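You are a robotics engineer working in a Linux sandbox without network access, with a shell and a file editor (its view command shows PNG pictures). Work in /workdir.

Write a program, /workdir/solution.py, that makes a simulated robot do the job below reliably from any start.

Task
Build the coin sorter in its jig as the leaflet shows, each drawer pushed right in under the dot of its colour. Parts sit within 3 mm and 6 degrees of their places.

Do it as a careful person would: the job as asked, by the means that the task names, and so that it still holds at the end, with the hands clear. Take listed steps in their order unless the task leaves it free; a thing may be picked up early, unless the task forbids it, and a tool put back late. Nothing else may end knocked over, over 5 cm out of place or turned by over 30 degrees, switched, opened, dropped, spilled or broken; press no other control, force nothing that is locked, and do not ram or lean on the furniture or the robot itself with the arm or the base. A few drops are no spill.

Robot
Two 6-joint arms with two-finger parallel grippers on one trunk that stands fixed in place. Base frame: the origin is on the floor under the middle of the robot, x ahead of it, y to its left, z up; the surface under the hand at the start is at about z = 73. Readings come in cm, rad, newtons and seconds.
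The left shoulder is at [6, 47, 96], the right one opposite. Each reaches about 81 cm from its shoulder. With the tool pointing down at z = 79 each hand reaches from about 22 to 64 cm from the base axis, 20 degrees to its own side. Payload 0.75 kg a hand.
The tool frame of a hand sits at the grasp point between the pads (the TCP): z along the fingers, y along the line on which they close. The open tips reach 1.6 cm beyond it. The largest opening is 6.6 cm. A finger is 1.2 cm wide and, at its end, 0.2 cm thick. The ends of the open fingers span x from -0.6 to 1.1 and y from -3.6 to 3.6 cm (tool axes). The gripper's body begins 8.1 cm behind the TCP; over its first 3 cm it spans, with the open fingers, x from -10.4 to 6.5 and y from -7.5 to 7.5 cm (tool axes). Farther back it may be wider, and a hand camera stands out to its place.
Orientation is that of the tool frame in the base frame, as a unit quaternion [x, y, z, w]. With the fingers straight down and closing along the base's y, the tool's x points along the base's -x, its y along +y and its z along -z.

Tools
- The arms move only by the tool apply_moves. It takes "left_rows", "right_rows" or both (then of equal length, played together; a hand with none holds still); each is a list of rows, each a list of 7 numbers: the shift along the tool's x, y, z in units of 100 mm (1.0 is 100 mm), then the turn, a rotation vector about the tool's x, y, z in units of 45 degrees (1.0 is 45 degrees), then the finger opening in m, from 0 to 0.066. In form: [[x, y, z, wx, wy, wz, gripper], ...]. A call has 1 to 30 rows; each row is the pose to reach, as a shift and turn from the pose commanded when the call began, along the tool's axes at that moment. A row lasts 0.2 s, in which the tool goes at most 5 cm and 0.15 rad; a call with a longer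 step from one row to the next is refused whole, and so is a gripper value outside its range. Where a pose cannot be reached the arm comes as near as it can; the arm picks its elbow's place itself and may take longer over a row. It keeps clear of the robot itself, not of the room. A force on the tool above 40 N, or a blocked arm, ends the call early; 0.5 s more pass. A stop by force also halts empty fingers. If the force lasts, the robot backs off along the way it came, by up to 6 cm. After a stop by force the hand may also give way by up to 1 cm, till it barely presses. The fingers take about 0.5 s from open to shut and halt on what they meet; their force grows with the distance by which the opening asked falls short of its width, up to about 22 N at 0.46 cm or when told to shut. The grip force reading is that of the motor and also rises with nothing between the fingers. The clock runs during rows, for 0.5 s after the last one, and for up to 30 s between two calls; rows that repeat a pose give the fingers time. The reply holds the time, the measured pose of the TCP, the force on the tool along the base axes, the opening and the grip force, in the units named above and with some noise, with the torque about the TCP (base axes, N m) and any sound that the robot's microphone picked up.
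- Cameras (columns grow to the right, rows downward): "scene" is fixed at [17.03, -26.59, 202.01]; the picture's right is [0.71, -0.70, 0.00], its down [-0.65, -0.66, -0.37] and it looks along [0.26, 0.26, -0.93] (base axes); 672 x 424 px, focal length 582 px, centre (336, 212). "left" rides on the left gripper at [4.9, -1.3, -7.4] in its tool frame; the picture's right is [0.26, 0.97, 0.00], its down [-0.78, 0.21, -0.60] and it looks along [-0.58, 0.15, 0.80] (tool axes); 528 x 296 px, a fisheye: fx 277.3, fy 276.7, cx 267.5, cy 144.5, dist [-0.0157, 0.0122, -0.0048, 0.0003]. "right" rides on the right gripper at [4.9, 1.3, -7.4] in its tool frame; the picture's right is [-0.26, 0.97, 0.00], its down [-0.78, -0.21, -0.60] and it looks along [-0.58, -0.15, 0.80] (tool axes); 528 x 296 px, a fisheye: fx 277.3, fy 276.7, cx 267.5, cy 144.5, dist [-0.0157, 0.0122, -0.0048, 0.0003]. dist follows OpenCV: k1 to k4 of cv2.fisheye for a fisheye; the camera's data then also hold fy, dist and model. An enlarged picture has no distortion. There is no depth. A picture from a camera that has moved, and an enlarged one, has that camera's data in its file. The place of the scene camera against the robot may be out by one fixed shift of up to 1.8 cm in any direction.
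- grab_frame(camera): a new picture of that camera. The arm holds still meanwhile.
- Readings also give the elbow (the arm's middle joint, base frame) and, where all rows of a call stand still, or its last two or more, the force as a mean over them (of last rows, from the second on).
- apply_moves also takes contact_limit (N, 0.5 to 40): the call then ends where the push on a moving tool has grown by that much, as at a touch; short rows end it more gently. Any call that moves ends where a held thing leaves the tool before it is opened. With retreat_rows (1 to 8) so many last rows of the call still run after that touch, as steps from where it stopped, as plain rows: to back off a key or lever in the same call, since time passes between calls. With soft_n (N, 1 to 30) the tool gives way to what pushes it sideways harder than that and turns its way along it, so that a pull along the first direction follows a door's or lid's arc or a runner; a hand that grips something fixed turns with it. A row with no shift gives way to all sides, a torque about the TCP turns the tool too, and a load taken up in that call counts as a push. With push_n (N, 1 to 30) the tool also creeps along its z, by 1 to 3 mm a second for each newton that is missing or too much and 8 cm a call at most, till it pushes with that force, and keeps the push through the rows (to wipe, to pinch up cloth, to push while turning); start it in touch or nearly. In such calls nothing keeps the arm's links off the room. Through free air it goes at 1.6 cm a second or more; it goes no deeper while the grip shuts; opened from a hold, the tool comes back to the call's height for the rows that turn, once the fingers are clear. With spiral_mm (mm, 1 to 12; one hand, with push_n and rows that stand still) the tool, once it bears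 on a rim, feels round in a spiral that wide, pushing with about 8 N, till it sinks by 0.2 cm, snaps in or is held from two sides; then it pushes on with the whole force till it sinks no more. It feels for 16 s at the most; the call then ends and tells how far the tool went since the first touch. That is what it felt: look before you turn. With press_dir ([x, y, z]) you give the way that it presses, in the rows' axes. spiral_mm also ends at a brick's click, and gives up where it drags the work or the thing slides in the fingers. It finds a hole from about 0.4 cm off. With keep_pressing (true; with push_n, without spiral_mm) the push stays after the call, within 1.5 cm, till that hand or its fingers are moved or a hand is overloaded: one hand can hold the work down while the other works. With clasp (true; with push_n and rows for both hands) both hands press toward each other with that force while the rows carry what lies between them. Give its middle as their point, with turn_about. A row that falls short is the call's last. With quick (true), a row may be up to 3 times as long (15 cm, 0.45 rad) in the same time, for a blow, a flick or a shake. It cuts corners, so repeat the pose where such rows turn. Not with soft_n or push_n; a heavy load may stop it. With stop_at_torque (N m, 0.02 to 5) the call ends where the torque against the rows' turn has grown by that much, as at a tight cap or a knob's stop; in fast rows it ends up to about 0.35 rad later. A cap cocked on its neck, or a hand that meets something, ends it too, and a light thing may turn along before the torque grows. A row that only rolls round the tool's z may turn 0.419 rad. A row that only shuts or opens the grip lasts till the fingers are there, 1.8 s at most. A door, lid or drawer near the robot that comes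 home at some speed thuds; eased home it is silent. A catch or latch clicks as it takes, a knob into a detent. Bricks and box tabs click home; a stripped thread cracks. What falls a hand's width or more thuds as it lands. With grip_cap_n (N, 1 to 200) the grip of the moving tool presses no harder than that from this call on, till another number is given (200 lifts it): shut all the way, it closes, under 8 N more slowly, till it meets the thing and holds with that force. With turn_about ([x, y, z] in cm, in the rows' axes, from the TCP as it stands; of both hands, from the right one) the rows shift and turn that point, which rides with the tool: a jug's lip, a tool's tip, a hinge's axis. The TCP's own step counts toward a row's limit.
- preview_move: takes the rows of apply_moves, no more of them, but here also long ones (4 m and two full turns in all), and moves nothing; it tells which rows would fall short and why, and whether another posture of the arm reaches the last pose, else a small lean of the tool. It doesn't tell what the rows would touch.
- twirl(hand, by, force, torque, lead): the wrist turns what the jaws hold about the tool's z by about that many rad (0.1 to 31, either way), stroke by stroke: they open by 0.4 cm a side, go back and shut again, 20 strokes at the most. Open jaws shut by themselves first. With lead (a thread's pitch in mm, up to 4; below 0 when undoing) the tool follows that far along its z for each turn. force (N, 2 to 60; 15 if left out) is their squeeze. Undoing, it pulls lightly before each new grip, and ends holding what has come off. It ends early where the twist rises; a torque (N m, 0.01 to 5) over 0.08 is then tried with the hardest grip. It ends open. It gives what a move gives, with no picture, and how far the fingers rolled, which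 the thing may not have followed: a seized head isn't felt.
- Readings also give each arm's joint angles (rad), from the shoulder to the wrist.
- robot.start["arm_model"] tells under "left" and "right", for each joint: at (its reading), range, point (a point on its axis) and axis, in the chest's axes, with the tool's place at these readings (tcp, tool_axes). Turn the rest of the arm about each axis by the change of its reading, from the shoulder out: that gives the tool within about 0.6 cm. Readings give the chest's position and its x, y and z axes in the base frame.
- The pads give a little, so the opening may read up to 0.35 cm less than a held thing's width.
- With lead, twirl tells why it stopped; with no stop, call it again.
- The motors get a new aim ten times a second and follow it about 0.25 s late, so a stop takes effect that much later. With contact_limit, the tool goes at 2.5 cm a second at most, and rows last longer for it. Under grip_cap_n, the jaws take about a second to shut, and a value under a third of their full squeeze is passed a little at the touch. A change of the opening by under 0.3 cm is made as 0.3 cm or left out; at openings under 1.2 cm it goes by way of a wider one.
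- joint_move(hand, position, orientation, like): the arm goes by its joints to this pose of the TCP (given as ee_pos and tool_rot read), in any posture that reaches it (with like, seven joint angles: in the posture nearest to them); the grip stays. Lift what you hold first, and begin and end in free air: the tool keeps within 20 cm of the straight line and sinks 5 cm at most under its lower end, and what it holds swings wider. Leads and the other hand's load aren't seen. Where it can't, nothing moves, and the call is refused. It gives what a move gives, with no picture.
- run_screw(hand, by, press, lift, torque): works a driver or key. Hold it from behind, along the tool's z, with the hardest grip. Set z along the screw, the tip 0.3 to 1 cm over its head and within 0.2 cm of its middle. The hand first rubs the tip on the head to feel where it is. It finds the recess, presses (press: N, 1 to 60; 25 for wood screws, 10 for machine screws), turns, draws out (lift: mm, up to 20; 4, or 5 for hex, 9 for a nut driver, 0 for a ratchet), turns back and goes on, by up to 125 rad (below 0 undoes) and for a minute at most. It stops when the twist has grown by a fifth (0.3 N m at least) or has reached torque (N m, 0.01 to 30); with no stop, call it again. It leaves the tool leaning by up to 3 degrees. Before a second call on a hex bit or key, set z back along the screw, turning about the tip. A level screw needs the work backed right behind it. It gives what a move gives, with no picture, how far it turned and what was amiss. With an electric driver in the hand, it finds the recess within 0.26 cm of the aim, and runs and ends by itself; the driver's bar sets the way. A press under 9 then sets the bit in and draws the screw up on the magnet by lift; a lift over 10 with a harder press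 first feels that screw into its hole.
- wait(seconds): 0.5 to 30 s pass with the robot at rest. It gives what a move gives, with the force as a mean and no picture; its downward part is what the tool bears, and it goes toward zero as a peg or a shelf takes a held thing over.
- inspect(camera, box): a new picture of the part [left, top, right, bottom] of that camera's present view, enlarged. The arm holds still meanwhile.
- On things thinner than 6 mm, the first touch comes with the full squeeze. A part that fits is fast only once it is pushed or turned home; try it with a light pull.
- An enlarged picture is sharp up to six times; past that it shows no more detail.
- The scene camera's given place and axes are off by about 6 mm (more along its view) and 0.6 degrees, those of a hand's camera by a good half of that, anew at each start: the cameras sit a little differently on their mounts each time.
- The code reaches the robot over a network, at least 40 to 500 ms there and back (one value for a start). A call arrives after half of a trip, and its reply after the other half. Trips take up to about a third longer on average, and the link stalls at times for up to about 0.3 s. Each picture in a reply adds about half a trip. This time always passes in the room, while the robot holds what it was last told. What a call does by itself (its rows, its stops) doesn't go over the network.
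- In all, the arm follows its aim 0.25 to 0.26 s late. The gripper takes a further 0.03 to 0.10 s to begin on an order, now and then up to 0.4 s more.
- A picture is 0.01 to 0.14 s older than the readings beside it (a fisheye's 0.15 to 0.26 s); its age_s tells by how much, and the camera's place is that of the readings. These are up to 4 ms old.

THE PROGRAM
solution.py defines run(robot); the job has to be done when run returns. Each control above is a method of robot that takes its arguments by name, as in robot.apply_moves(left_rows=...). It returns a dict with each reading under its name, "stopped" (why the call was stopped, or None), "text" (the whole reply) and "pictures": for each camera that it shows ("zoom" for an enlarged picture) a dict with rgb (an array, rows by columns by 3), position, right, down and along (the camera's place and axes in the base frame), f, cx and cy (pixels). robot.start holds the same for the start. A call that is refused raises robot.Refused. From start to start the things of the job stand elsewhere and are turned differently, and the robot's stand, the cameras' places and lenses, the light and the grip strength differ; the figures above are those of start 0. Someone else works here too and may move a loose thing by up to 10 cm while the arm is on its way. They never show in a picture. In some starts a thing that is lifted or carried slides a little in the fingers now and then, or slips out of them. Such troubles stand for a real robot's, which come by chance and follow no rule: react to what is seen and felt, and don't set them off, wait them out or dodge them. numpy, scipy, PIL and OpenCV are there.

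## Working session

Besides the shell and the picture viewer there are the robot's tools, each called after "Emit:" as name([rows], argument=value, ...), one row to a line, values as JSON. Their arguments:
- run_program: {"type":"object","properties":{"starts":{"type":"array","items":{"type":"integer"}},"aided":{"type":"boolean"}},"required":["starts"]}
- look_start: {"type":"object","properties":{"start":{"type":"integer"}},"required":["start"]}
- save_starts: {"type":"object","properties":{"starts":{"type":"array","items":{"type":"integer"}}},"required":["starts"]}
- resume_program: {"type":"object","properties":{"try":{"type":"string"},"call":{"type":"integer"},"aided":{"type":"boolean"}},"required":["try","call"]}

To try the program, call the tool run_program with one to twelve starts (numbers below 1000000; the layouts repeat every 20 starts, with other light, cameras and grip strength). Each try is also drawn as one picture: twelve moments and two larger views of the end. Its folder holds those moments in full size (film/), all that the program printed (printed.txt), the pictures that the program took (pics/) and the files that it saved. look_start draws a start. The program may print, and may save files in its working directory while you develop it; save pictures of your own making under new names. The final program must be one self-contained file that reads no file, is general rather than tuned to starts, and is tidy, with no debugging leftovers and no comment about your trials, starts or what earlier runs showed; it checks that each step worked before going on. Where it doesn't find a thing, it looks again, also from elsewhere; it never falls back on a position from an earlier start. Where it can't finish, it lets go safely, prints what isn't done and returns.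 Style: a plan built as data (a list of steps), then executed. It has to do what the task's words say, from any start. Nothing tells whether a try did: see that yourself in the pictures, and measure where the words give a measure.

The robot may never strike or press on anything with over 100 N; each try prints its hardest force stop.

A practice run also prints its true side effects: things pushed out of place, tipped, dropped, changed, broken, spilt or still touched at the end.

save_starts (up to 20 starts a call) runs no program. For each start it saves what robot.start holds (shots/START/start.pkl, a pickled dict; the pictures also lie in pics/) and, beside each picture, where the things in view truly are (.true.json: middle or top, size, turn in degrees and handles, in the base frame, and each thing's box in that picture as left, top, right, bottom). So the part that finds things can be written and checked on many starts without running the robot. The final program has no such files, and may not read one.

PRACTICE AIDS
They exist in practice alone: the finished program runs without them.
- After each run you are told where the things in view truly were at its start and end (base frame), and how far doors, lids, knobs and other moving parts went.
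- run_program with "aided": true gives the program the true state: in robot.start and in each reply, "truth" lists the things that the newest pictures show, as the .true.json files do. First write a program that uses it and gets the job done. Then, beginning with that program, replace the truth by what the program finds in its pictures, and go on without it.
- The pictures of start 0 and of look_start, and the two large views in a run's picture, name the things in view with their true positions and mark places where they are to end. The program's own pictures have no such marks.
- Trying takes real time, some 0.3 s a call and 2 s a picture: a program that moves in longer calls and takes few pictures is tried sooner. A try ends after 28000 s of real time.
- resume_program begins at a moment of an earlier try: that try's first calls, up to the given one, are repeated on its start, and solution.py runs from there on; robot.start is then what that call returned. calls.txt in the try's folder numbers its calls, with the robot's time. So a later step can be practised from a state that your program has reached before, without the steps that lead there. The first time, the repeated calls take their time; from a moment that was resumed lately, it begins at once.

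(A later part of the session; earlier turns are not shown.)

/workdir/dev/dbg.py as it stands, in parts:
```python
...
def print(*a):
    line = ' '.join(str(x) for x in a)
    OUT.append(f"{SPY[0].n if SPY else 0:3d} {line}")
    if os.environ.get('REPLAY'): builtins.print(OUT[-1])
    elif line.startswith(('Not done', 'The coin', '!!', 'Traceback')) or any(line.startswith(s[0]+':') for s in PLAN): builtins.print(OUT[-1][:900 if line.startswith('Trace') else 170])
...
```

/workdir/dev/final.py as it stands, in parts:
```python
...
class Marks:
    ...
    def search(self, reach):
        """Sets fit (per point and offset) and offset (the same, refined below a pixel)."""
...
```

Emit:
run_program(starts=[66,67,68,69,70,71,72,73,74,83,85,175])

```text
start 66: the program ran to its end; ended at 722 s after 321 calls; force stops 0; side effects: none; picture: runs/032_start66/film.png
truly, at the start (base frame, cm): sorter wall middle [52.0, 16.0, 78.9], turned -90.0 degrees; sorter wall middle [52.0, 20.2, 78.9], turned -90.0 degrees; sorter wall middle [52.0, 24.4, 78.9], turned -90.0 degrees; sorter wall middle [52.0, 28.6, 78.9], turned -90.0 degrees; coin chute middle [65.0, 18.5, 79.8], turned -90.0 degrees; white coin drawer middle [45.8, -26.5, 76.8], turned -90.0 degrees; yellow coin drawer middle [58.8, -22.0, 76.8], turned -90.0 degrees; red coin drawer middle [45.8, -17.5, 76.8], turned -90.0 degrees; sorter plinth middle [53.0, 0.0, 76.5], turned -90.0 degrees; sorter board middle [54.0, 0.0, 74.7], turned -90.0 degrees
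truly, at the end (base frame, cm): sorter wall middle [53.1, -8.7, 79.6], turned 90.0 degrees; sorter wall middle [53.1, -2.9, 79.6], turned -90.0 degrees; sorter wall middle [53.1, 2.9, 79.6], turned -90.0 degrees; sorter wall middle [53.1, 8.7, 79.6], turned -90.0 degrees; coin chute middle [53.1, 0.0, 85.8], turned -90.0 degrees; white coin drawer middle [52.7, 5.7, 78.6], turned -90.0 degrees; yellow coin drawer middle [52.7, -0.1, 78.6], turned -90.0 degrees; red coin drawer middle [52.7, -5.9, 78.6], turned -90.0 degrees
The coin sorter is built.

start 67: the program ran to its end; ended at 797 s after 339 calls; force stops 0; side effects: none; picture: runs/032_start67/film.png
truly, at the start (base frame, cm): sorter wall middle [52.0, 11.0, 78.9], turned -90.0 degrees; sorter wall middle [52.0, 15.2, 78.9], turned -90.0 degrees; sorter wall middle [52.0, 19.4, 78.9], turned -90.0 degrees; sorter wall middle [52.0, 23.6, 78.9], turned -90.0 degrees; coin chute middle [65.0, 13.5, 79.8], turned -90.0 degrees; white coin drawer middle [45.8, -31.5, 76.8], turned -90.0 degrees; yellow coin drawer middle [58.8, -27.0, 76.8], turned -90.0 degrees; red coin drawer middle [45.8, -22.5, 76.8], turned -90.0 degrees; sorter plinth middle [53.0, -5.0, 76.5], turned -90.0 degrees; sorter board middle [54.0, -5.0, 74.7], turned -90.0 degrees
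truly, at the end (base frame, cm): sorter wall middle [53.1, -13.7, 79.6], turned 90.0 degrees; sorter wall middle [53.1, -7.9, 79.6], turned 90.0 degrees; sorter wall middle [53.1, -2.1, 79.6], turned -90.0 degrees; sorter wall middle [53.1, 3.7, 79.6], turned -90.0 degrees; coin chute middle [53.1, -5.0, 85.8], turned -90.0 degrees; white coin drawer middle [52.7, 0.8, 78.6], turned -90.0 degrees; yellow coin drawer middle [52.7, -5.1, 78.6], turned -90.0 degrees; red coin drawer middle [52.7, -10.9, 78.6], turned -90.0 degrees
The coin sorter is built.

start 68: the program ran to its end; ended at 745 s after 307 calls; force stops 0; side effects: none; picture: runs/032_start68/film.png
truly, at the start (base frame, cm): sorter wall middle [52.0, 16.0, 78.9], turned -90.0 degrees; sorter wall middle [52.0, 20.2, 78.9], turned -90.0 degrees; sorter wall middle [52.0, 24.4, 78.9], turned -90.0 degrees; sorter wall middle [52.0, 28.6, 78.9], turned -90.0 degrees; coin chute middle [65.0, 18.5, 79.8], turned -90.0 degrees; white coin drawer middle [45.8, -26.5, 76.8], turned -90.0 degrees; yellow coin drawer middle [58.8, -22.0, 76.8], turned -90.0 degrees; red coin drawer middle [45.8, -17.5, 76.8], turned -90.0 degrees; sorter plinth middle [53.0, 0.0, 76.5], turned -90.0 degrees; sorter board middle [54.0, 0.0, 74.7], turned -90.0 degrees
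truly, at the end (base frame, cm): sorter wall middle [53.1, -8.8, 79.6], turned 90.0 degrees; sorter wall middle [53.1, -2.9, 79.6], turned -90.0 degrees; sorter wall middle [53.1, 2.9, 79.6], turned -89.0 degrees; sorter wall middle [53.1, 8.7, 79.6], turned -91.0 degrees; coin chute middle [53.1, 0.0, 85.8], turned -90.0 degrees; white coin drawer middle [52.7, 5.7, 78.6], turned -90.0 degrees; yellow coin drawer middle [52.7, -0.1, 78.6], turned -90.0 degrees; red coin drawer middle [52.7, -5.9, 78.6], turned -90.0 degrees
The coin sorter is built.

start 69: the program ran to its end; ended at 891 s after 379 calls; force stops 0; side effects: none; picture: runs/032_start69/film.png
truly, at the start (base frame, cm): sorter wall middle [52.0, 16.0, 78.9], turned -90.0 degrees; sorter wall middle [52.0, 20.2, 78.9], turned -90.0 degrees; sorter wall middle [52.0, 24.4, 78.9], turned -90.0 degrees; sorter wall middle [52.0, 28.6, 78.9], turned -90.0 degrees; coin chute middle [65.0, 18.5, 79.8], turned -90.0 degrees; white coin drawer middle [45.8, -26.5, 76.8], turned -90.0 degrees; yellow coin drawer middle [58.8, -22.0, 76.8], turned -90.0 degrees; red coin drawer middle [45.8, -17.5, 76.8], turned -90.0 degrees; sorter plinth middle [53.0, 0.0, 76.5], turned -90.0 degrees; sorter board middle [54.0, 0.0, 74.7], turned -90.0 degrees
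truly, at the end (base frame, cm): sorter wall middle [53.1, -8.8, 79.6], turned 90.0 degrees; sorter wall middle [53.1, -3.0, 79.6], turned -90.0 degrees; sorter wall middle [53.1, 2.8, 79.6], turned -90.0 degrees; sorter wall middle [53.1, 8.7, 79.6], turned -91.0 degrees; coin chute middle [53.1, -0.1, 85.8], turned -90.0 degrees; white coin drawer middle [52.7, 5.7, 78.6], turned -90.0 degrees; yellow coin drawer middle [52.7, -0.1, 78.6], turned -89.0 degrees; red coin drawer middle [52.7, -5.9, 78.6], turned -90.0 degrees
set the chute into the notches: the chute does not go into the notches
The coin sorter is built.

start 70: the program ran to its end; ended at 803 s after 321 calls; force stops 0; side effects: none; picture: runs/032_start70/film.png
truly, at the start (base frame, cm): sorter wall middle [52.0, 16.0, 78.9], turned -90.0 degrees; sorter wall middle [52.0, 20.2, 78.9], turned -90.0 degrees; sorter wall middle [52.0, 24.4, 78.9], turned -90.0 degrees; sorter wall middle [52.0, 28.6, 78.9], turned -90.0 degrees; coin chute middle [65.0, 18.5, 79.8], turned -90.0 degrees; white coin drawer middle [45.8, -26.5, 76.8], turned -90.0 degrees; yellow coin drawer middle [58.8, -22.0, 76.8], turned -90.0 degrees; red coin drawer middle [45.8, -17.5, 76.8], turned -90.0 degrees; sorter plinth middle [53.0, 0.0, 76.5], turned -90.0 degrees; sorter board middle [54.0, 0.0, 74.7], turned -90.0 degrees
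truly, at the end (base frame, cm): sorter wall middle [53.1, -8.7, 79.6], turned 90.0 degrees; sorter wall middle [53.1, -2.9, 79.6], turned -90.0 degrees; sorter wall middle [53.1, 2.9, 79.6], turned -90.0 degrees; sorter wall middle [53.1, 8.7, 79.6], turned -90.0 degrees; coin chute middle [53.1, 0.0, 85.8], turned -90.0 degrees; white coin drawer middle [52.7, 5.8, 78.6], turned -90.0 degrees; yellow coin drawer middle [52.7, -0.1, 78.6], turned -90.0 degrees; red coin drawer middle [52.7, -5.9, 78.6], turned -90.0 degrees
The coin sorter is built.

start 71: the program ran to its end; ended at 842 s after 340 calls; force stops 0; side effects: none; picture: runs/032_start71/film.png
truly, at the start (base frame, cm): sorter wall middle [52.0, 16.0, 78.9], turned -90.0 degrees; sorter wall middle [52.0, 20.2, 78.9], turned -90.0 degrees; sorter wall middle [52.0, 24.4, 78.9], turned -90.0 degrees; sorter wall middle [52.0, 28.6, 78.9], turned -90.0 degrees; coin chute middle [65.0, 18.5, 79.8], turned -90.0 degrees; white coin drawer middle [45.9, -26.5, 76.8], turned -90.0 degrees; yellow coin drawer middle [58.9, -22.0, 76.8], turned -90.0 degrees; red coin drawer middle [45.9, -17.5, 76.8], turned -90.0 degrees; sorter plinth middle [53.0, 0.0, 76.5], turned -90.0 degrees; sorter board middle [54.0, 0.0, 74.7], turned -90.0 degrees
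truly, at the end (base frame, cm): sorter wall middle [53.1, -8.7, 79.6], turned 90.0 degrees; sorter wall middle [53.1, -2.9, 79.6], turned -90.0 degrees; sorter wall middle [53.1, 2.9, 79.6], turned -90.0 degrees; sorter wall middle [53.1, 8.7, 79.6], turned -91.0 degrees; coin chute middle [53.1, 0.0, 85.8], turned -90.0 degrees; white coin drawer middle [52.7, 5.8, 78.6], turned -90.0 degrees; yellow coin drawer middle [52.7, -0.1, 78.6], turned -90.0 degrees; red coin drawer middle [52.7, -5.9, 78.6], turned -90.0 degrees
The coin sorter is built.

start 72: the program ran to its end; ended at 892 s after 339 calls; force stops 0; side effects: none; picture: runs/032_start72/film.png
truly, at the start (base frame, cm): sorter wall middle [52.0, 16.0, 78.9], turned -90.0 degrees; sorter wall middle [52.0, 20.2, 78.9], turned -90.0 degrees; sorter wall middle [52.0, 24.4, 78.9], turned -90.0 degrees; sorter wall middle [52.0, 28.6, 78.9], turned -90.0 degrees; coin chute middle [65.0, 18.5, 79.8], turned -90.0 degrees; white coin drawer middle [45.8, -26.5, 76.8], turned -90.0 degrees; yellow coin drawer middle [58.8, -22.0, 76.8], turned -90.0 degrees; red coin drawer middle [45.8, -17.5, 76.8], turned -90.0 degrees; sorter plinth middle [53.0, 0.0, 76.5], turned -90.0 degrees; sorter board middle [54.0, 0.0, 74.7], turned -90.0 degrees
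truly, at the end (base frame, cm): sorter wall middle [53.1, -8.8, 79.6], turned 90.0 degrees; sorter wall middle [53.1, -3.0, 79.6], turned -90.0 degrees; sorter wall middle [53.1, 2.8, 79.6], turned -89.0 degrees; sorter wall middle [53.1, 8.6, 79.6], turned -90.0 degrees; coin chute middle [53.1, -0.1, 85.8], turned -90.0 degrees; white coin drawer middle [52.7, 5.8, 78.6], turned -90.0 degrees; yellow coin drawer middle [52.7, -0.1, 78.6], turned -89.0 degrees; red coin drawer middle [52.7, -5.9, 78.6], turned -90.0 degrees
push in the red drawer: the red drawer is not to be seen in its bay
The coin sorter is built.

start 73: the program ran to its end; ended at 691 s after 295 calls; force stops 0; side effects: none; picture: runs/032_start73/film.png
truly, at the start (base frame, cm): sorter wall middle [52.0, 16.0, 78.9], turned -90.0 degrees; sorter wall middle [52.0, 20.2, 78.9], turned -90.0 degrees; sorter wall middle [52.0, 24.4, 78.9], turned -90.0 degrees; sorter wall middle [52.0, 28.6, 78.9], turned -90.0 degrees; coin chute middle [65.0, 18.5, 79.8], turned -90.0 degrees; white coin drawer middle [45.8, -26.5, 76.8], turned -90.0 degrees; yellow coin drawer middle [58.8, -22.0, 76.8], turned -90.0 degrees; red coin drawer middle [45.8, -17.5, 76.8], turned -90.0 degrees; sorter plinth middle [53.0, 0.0, 76.5], turned -90.0 degrees; sorter board middle [54.0, 0.0, 74.7], turned -90.0 degrees
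truly, at the end (base frame, cm): sorter wall middle [53.1, -8.8, 79.6], turned 90.0 degrees; sorter wall middle [53.1, -3.0, 79.6], turned -90.0 degrees; sorter wall middle [53.1, 2.8, 79.6], turned -90.0 degrees; sorter wall middle [53.1, 8.7, 79.6], turned -90.0 degrees; coin chute middle [53.1, -0.1, 85.8], turned -90.0 degrees; white coin drawer middle [52.7, 5.7, 78.6], turned -90.0 degrees; yellow coin drawer middle [52.7, -0.1, 78.6], turned -90.0 degrees; red coin drawer middle [52.7, -5.9, 78.6], turned -90.0 degrees
The coin sorter is built.

start 74: the program ran to its end; ended at 690 s after 311 calls; force stops 0; side effects: none; picture: runs/032_start74/film.png
truly, at the start (base frame, cm): sorter wall middle [52.0, 16.0, 78.9], turned -90.0 degrees; sorter wall middle [52.0, 20.2, 78.9], turned -90.0 degrees; sorter wall middle [52.0, 24.4, 78.9], turned -90.0 degrees; sorter wall middle [52.0, 28.6, 78.9], turned -90.0 degrees; coin chute middle [65.0, 18.5, 79.8], turned -90.0 degrees; white coin drawer middle [45.9, -26.5, 76.8], turned -90.0 degrees; yellow coin drawer middle [58.9, -22.0, 76.8], turned -90.0 degrees; red coin drawer middle [45.9, -17.5, 76.8], turned -90.0 degrees; sorter plinth middle [53.0, 0.0, 76.5], turned -90.0 degrees; sorter board middle [54.0, 0.0, 74.7], turned -90.0 degrees
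truly, at the end (base frame, cm): sorter wall middle [53.1, -8.7, 79.6], turned 90.0 degrees; sorter wall middle [53.1, -2.9, 79.6], turned -90.0 degrees; sorter wall middle [53.1, 2.9, 79.6], turned -90.0 degrees; sorter wall middle [53.1, 8.7, 79.6], turned -90.0 degrees; coin chute middle [53.1, 0.0, 85.8], turned -90.0 degrees; white coin drawer middle [52.7, 5.7, 78.6], turned -90.0 degrees; yellow coin drawer middle [52.7, -0.1, 78.6], turned -90.0 degrees; red coin drawer middle [52.7, -5.9, 78.6], turned -90.0 degrees
The coin sorter is built.

start 83: the program ran to its end; ended at 769 s after 326 calls; force stops 0; side effects: none; picture: runs/032_start83/film.png
truly, at the start (base frame, cm): sorter wall middle [52.0, 11.0, 78.9], turned -90.0 degrees; sorter wall middle [52.0, 15.2, 78.9], turned -90.0 degrees; sorter wall middle [52.0, 19.4, 78.9], turned -90.0 degrees; sorter wall middle [52.0, 23.6, 78.9], turned -90.0 degrees; coin chute middle [65.0, 13.5, 79.8], turned -90.0 degrees; white coin drawer middle [45.8, -31.5, 76.8], turned -90.0 degrees; yellow coin drawer middle [58.8, -27.0, 76.8], turned -90.0 degrees; red coin drawer middle [45.8, -22.5, 76.8], turned -90.0 degrees; sorter plinth middle [53.0, -5.0, 76.5], turned -90.0 degrees; sorter board middle [54.0, -5.0, 74.7], turned -90.0 degrees
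truly, at the end (base frame, cm): sorter wall middle [53.1, -13.8, 79.6], turned 90.0 degrees; sorter wall middle [53.1, -8.0, 79.6], turned 90.0 degrees; sorter wall middle [53.1, -2.2, 79.6], turned -90.0 degrees; sorter wall middle [53.0, 3.6, 79.6], turned -90.0 degrees; coin chute middle [53.1, -5.1, 85.8], turned -90.0 degrees; white coin drawer middle [52.7, 0.7, 78.6], turned -90.0 degrees; yellow coin drawer middle [52.7, -5.1, 78.6], turned -90.0 degrees; red coin drawer middle [52.7, -10.9, 78.6], turned -90.0 degrees
The coin sorter is built.

start 85: the program ran to its end; ended at 766 s after 336 calls; force stops 0; side effects: none; picture: runs/032_start85/film.png
truly, at the start (base frame, cm): sorter wall middle [52.0, 11.0, 78.9], turned -90.0 degrees; sorter wall middle [52.0, 15.2, 78.9], turned -90.0 degrees; sorter wall middle [52.0, 19.4, 78.9], turned -90.0 degrees; sorter wall middle [52.0, 23.6, 78.9], turned -90.0 degrees; coin chute middle [65.0, 13.5, 79.8], turned -90.0 degrees; white coin drawer middle [45.8, -31.5, 76.8], turned -90.0 degrees; yellow coin drawer middle [58.8, -27.0, 76.8], turned -90.0 degrees; red coin drawer middle [45.8, -22.5, 76.8], turned -90.0 degrees; sorter plinth middle [53.0, -5.0, 76.5], turned -90.0 degrees; sorter board middle [54.0, -5.0, 74.7], turned -90.0 degrees
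truly, at the end (base frame, cm): sorter wall middle [53.0, -13.6, 79.6], turned 90.0 degrees; sorter wall middle [53.0, -7.9, 79.6], turned 90.0 degrees; sorter wall middle [53.0, -2.1, 79.6], turned -90.0 degrees; sorter wall middle [53.0, 3.7, 79.6], turned -91.0 degrees; coin chute middle [53.0, -5.0, 85.8], turned -90.0 degrees; white coin drawer middle [52.7, 0.8, 78.6], turned -90.0 degrees; yellow coin drawer middle [52.7, -4.9, 78.6], turned -90.0 degrees; red coin drawer middle [52.7, -10.7, 78.6], turned -90.0 degrees
The coin sorter is built.

start 175: the program ran to its end; ended at 940 s after 401 calls; force stops 0; side effects: none; picture: runs/032_start175/film.png
truly, at the start (base frame, cm): sorter wall middle [52.0, 6.0, 78.9], turned -90.0 degrees; sorter wall middle [52.0, 10.2, 78.9], turned -90.0 degrees; sorter wall middle [52.0, 14.4, 78.9], turned -90.0 degrees; sorter wall middle [52.0, 18.6, 78.9], turned -90.0 degrees; coin chute middle [65.0, 8.5, 79.8], turned -90.0 degrees; white coin drawer middle [45.9, -36.5, 76.8], turned -90.0 degrees; yellow coin drawer middle [58.9, -32.0, 76.8], turned -90.0 degrees; red coin drawer middle [45.9, -27.5, 76.8], turned -90.0 degrees; sorter plinth middle [53.0, -10.0, 76.5], turned -90.0 degrees; sorter board middle [54.0, -10.0, 74.7], turned -90.0 degrees
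truly, at the end (base frame, cm): sorter wall middle [53.1, -18.6, 79.6], turned 90.0 degrees; sorter wall middle [53.1, -12.9, 79.6], turned 90.0 degrees; sorter wall middle [53.1, -7.1, 79.6], turned 90.0 degrees; sorter wall middle [53.1, -1.2, 79.6], turned -90.0 degrees; coin chute middle [53.1, -10.0, 85.8], turned -90.0 degrees; white coin drawer middle [52.7, -4.2, 78.6], turned -90.0 degrees; yellow coin drawer middle [52.7, -10.0, 78.6], turned -90.0 degrees; red coin drawer middle [52.7, -15.8, 78.6], turned -90.0 degrees
push in the red drawer: the red drawer is no longer where it was
The coin sorter is built.
```

View /workdir/runs/032_start69/film.png

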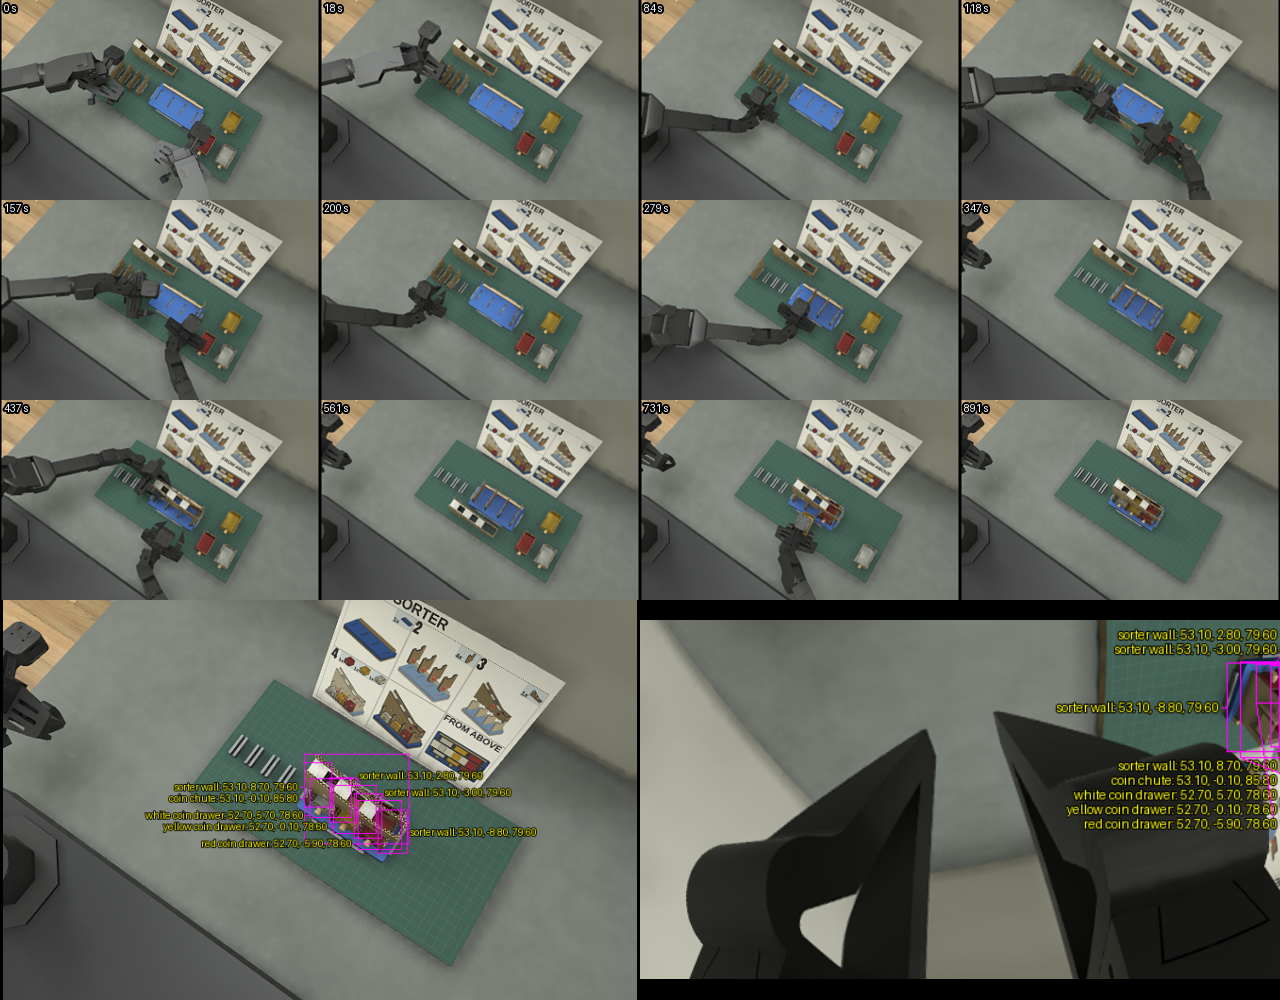

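View /workdir/runs/032_start72/film.png

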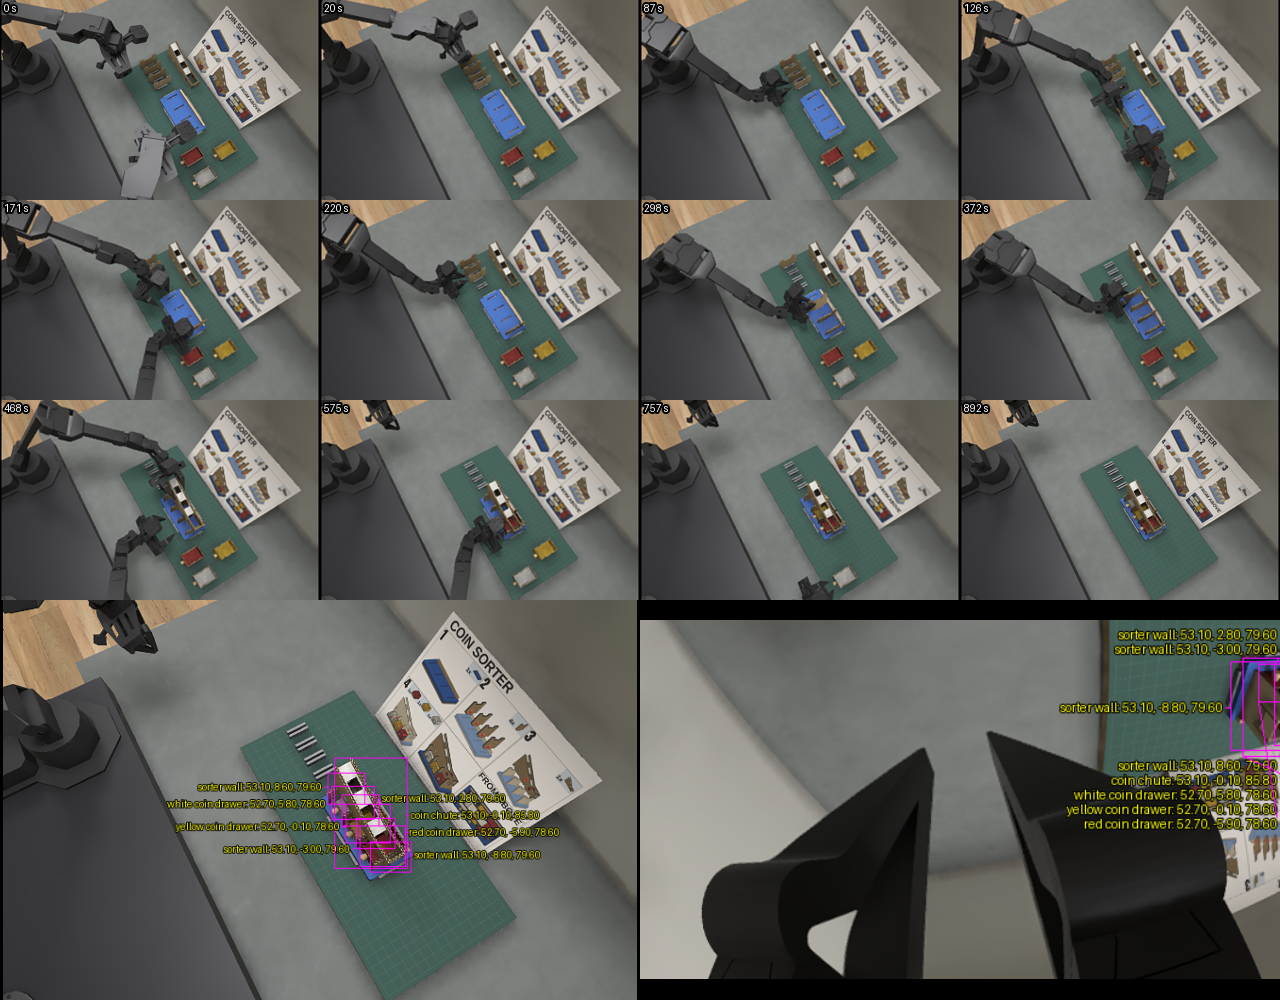

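```bash
cd /workdir/runs; for d in 032_*; do echo "$d: $(tr '\n' '|' < $d/printed.txt)"; done; ls 032_start72 032_start72/pics | head -20; ls 032_start72/pics | wc -l; head -5 032_start72/calls.txt | cut -c1-200; grep -il "thud\|stopped\|slip" 032_*/calls.txt; md5sum ../solution.py 032_start72/solution.py
```

```text
032_start175: push in the red drawer: the red drawer is no longer where it was|The coin sorter is built.|
032_start66: The coin sorter is built.|
032_start67: The coin sorter is built.|
032_start68: The coin sorter is built.|
032_start69: set the chute into the notches: the chute does not go into the notches|The coin sorter is built.|
032_start70: The coin sorter is built.|
032_start71: The coin sorter is built.|
032_start72: push in the red drawer: the red drawer is not to be seen in its bay|The coin sorter is built.|
032_start73: The coin sorter is built.|
032_start74: The coin sorter is built.|
032_start83: The coin sorter is built.|
032_start85: The coin sorter is built.|
032_start72:
calls.txt
film
film.png
pics
printed.txt
solution.py

032_start72/pics:
000_left.json
000_left.png
000_right.json
000_right.png
000_scene.json
000_scene.png
001_scene.json
001_scene.png
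007_zoom.json
007_zoom.png
009_zoom.json
148
1 0.6 s grab_frame
2 5.9 s apply_moves
3 9.0 s apply_moves
4 11.3 s apply_moves
5 11.7 s inspect
86a04be98e820f29d1d9c9a22724a562  ../solution.py
86a04be98e820f29d1d9c9a22724a562  032_start72/solution.py
```

```bash
cd /workdir/runs; awk '$2>540 && $2<640' 032_start72/calls.txt | tr '\n' ';'; echo; python3 - <<'EOF'
import glob, re, cv2, numpy as np
t = {int(l.split()[0]): float(l.split()[1]) for l in open('032_start72/calls.txt')}
ims = []
for f in sorted(glob.glob('032_start72/pics/*_zoom.png')):
    k = int(re.search(r'/(\d+)_zoom', f).group(1))
    ims.append((k, f))
print([k for k, f in ims])
EOF
```

```text
207 540.8 s apply_moves;208 542.7 s apply_moves;209 544.7 s apply_moves;210 546.6 s apply_moves;211 548.5 s apply_moves;212 549.0 s inspect;213 551.5 s apply_moves;214 553.8 s apply_moves;215 555.8 s apply_moves;216 558.4 s apply_moves;217 560.7 s apply_moves;218 561.1 s inspect;219 565.0 s apply_moves;220 566.5 s apply_moves;221 567.9 s apply_moves;222 569.2 s apply_moves;223 570.5 s apply_moves;224 573.4 s apply_moves;225 575.4 s apply_moves;226 577.3 s apply_moves;227 579.5 s apply_moves;228 585.3 s apply_moves;229 585.7 s inspect;230 589.4 s apply_moves;231 591.5 s apply_moves;232 599.0 s apply_moves;233 604.5 s apply_moves;234 606.9 s apply_moves;235 607.2 s inspect;236 611.9 s apply_moves;237 612.3 s inspect;238 618.1 s apply_moves;239 623.6 s apply_moves;240 625.7 s apply_moves;241 626.1 s inspect;242 630.7 s apply_moves;243 631.1 s inspect;
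[7, 9, 12, 17, 20, 22, 28, 40, 44, 46, 66, 68, 69, 78, 80, 84, 89, 99, 101, 110, 114, 118, 126, 129, 137, 142, 145, 153, 156, 164, 169, 172, 174, 179, 181, 186, 194, 198, 199, 201, 202, 213, 214, 218, 219, 223, 234, 248, 254, 266, 273, 275, 279, 281, 285, 293, 296, 305, 316, 322, 330, 334, 340, 354, 362, 371, 374, 376, 380, 382]
```

View /workdir/runs/032_start175/film.png

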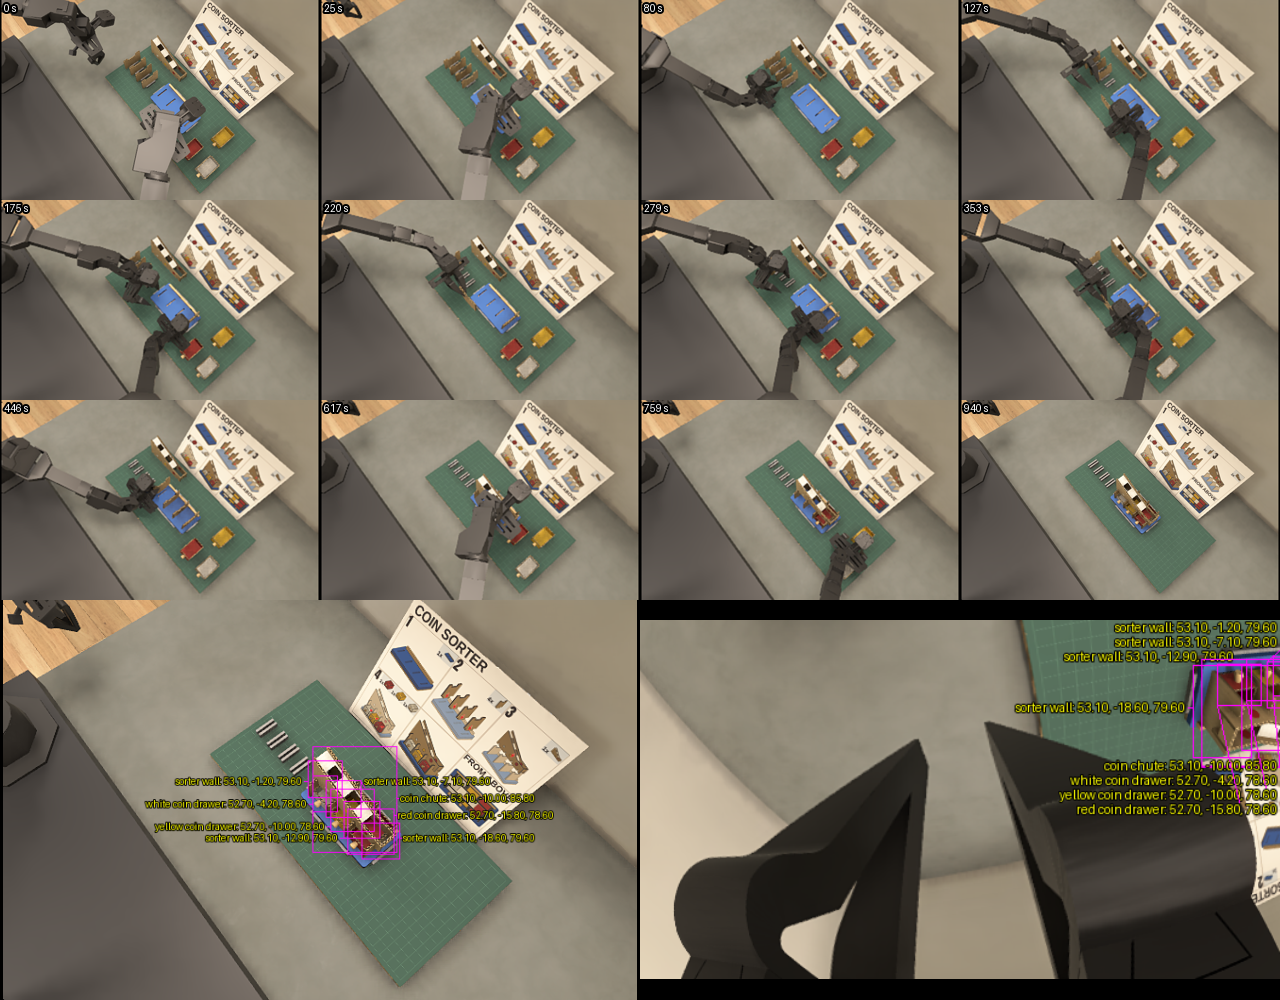

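```bash
cd /workdir/runs; python3 - <<'EOF'
import glob, re, cv2, numpy as np
calls = [l.split() for l in open('032_start72/calls.txt')]
insp = [int(c[0]) for c in calls if c[3] == 'inspect']
pics = sorted(glob.glob('032_start72/pics/*_zoom.png'))
print(len(insp), len(pics))
m = dict(zip(insp, pics))
ims = [cv2.resize(cv2.imread(m[k]), (528, 296)) for k in (212, 218, 229, 235)]
for im, k in zip(ims, (212, 218, 229, 235)): cv2.putText(im, f'call {k}', (4, 18), 0, .6, (0, 255, 255), 2)
cv2.imwrite('/tmp/c72.png', np.vstack([np.hstack(ims[:2]), np.hstack(ims[2:])]))
EOF
```

```text
70 70
```

View /tmp/c72.png

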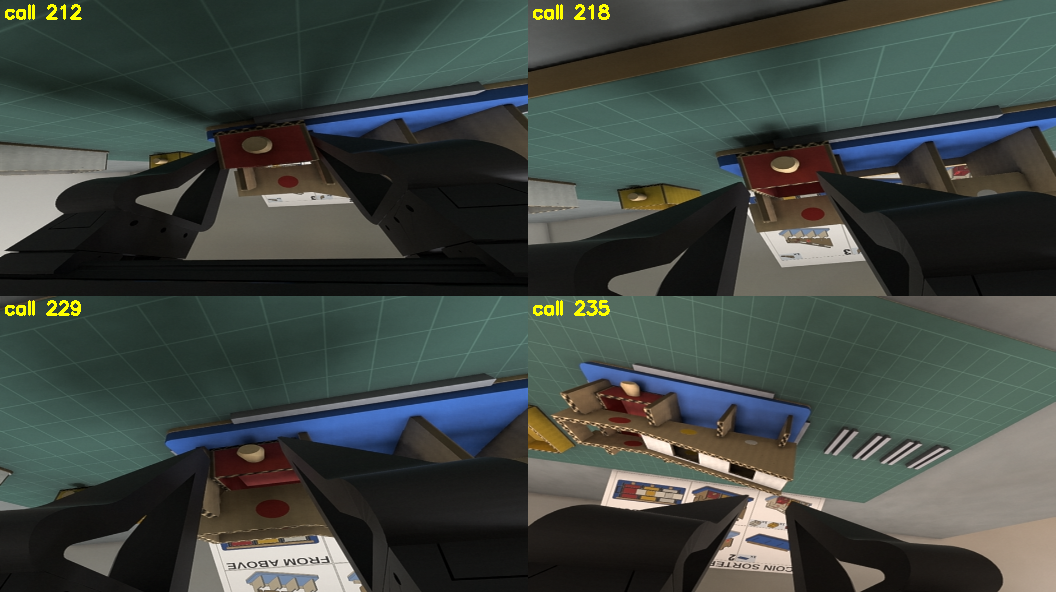

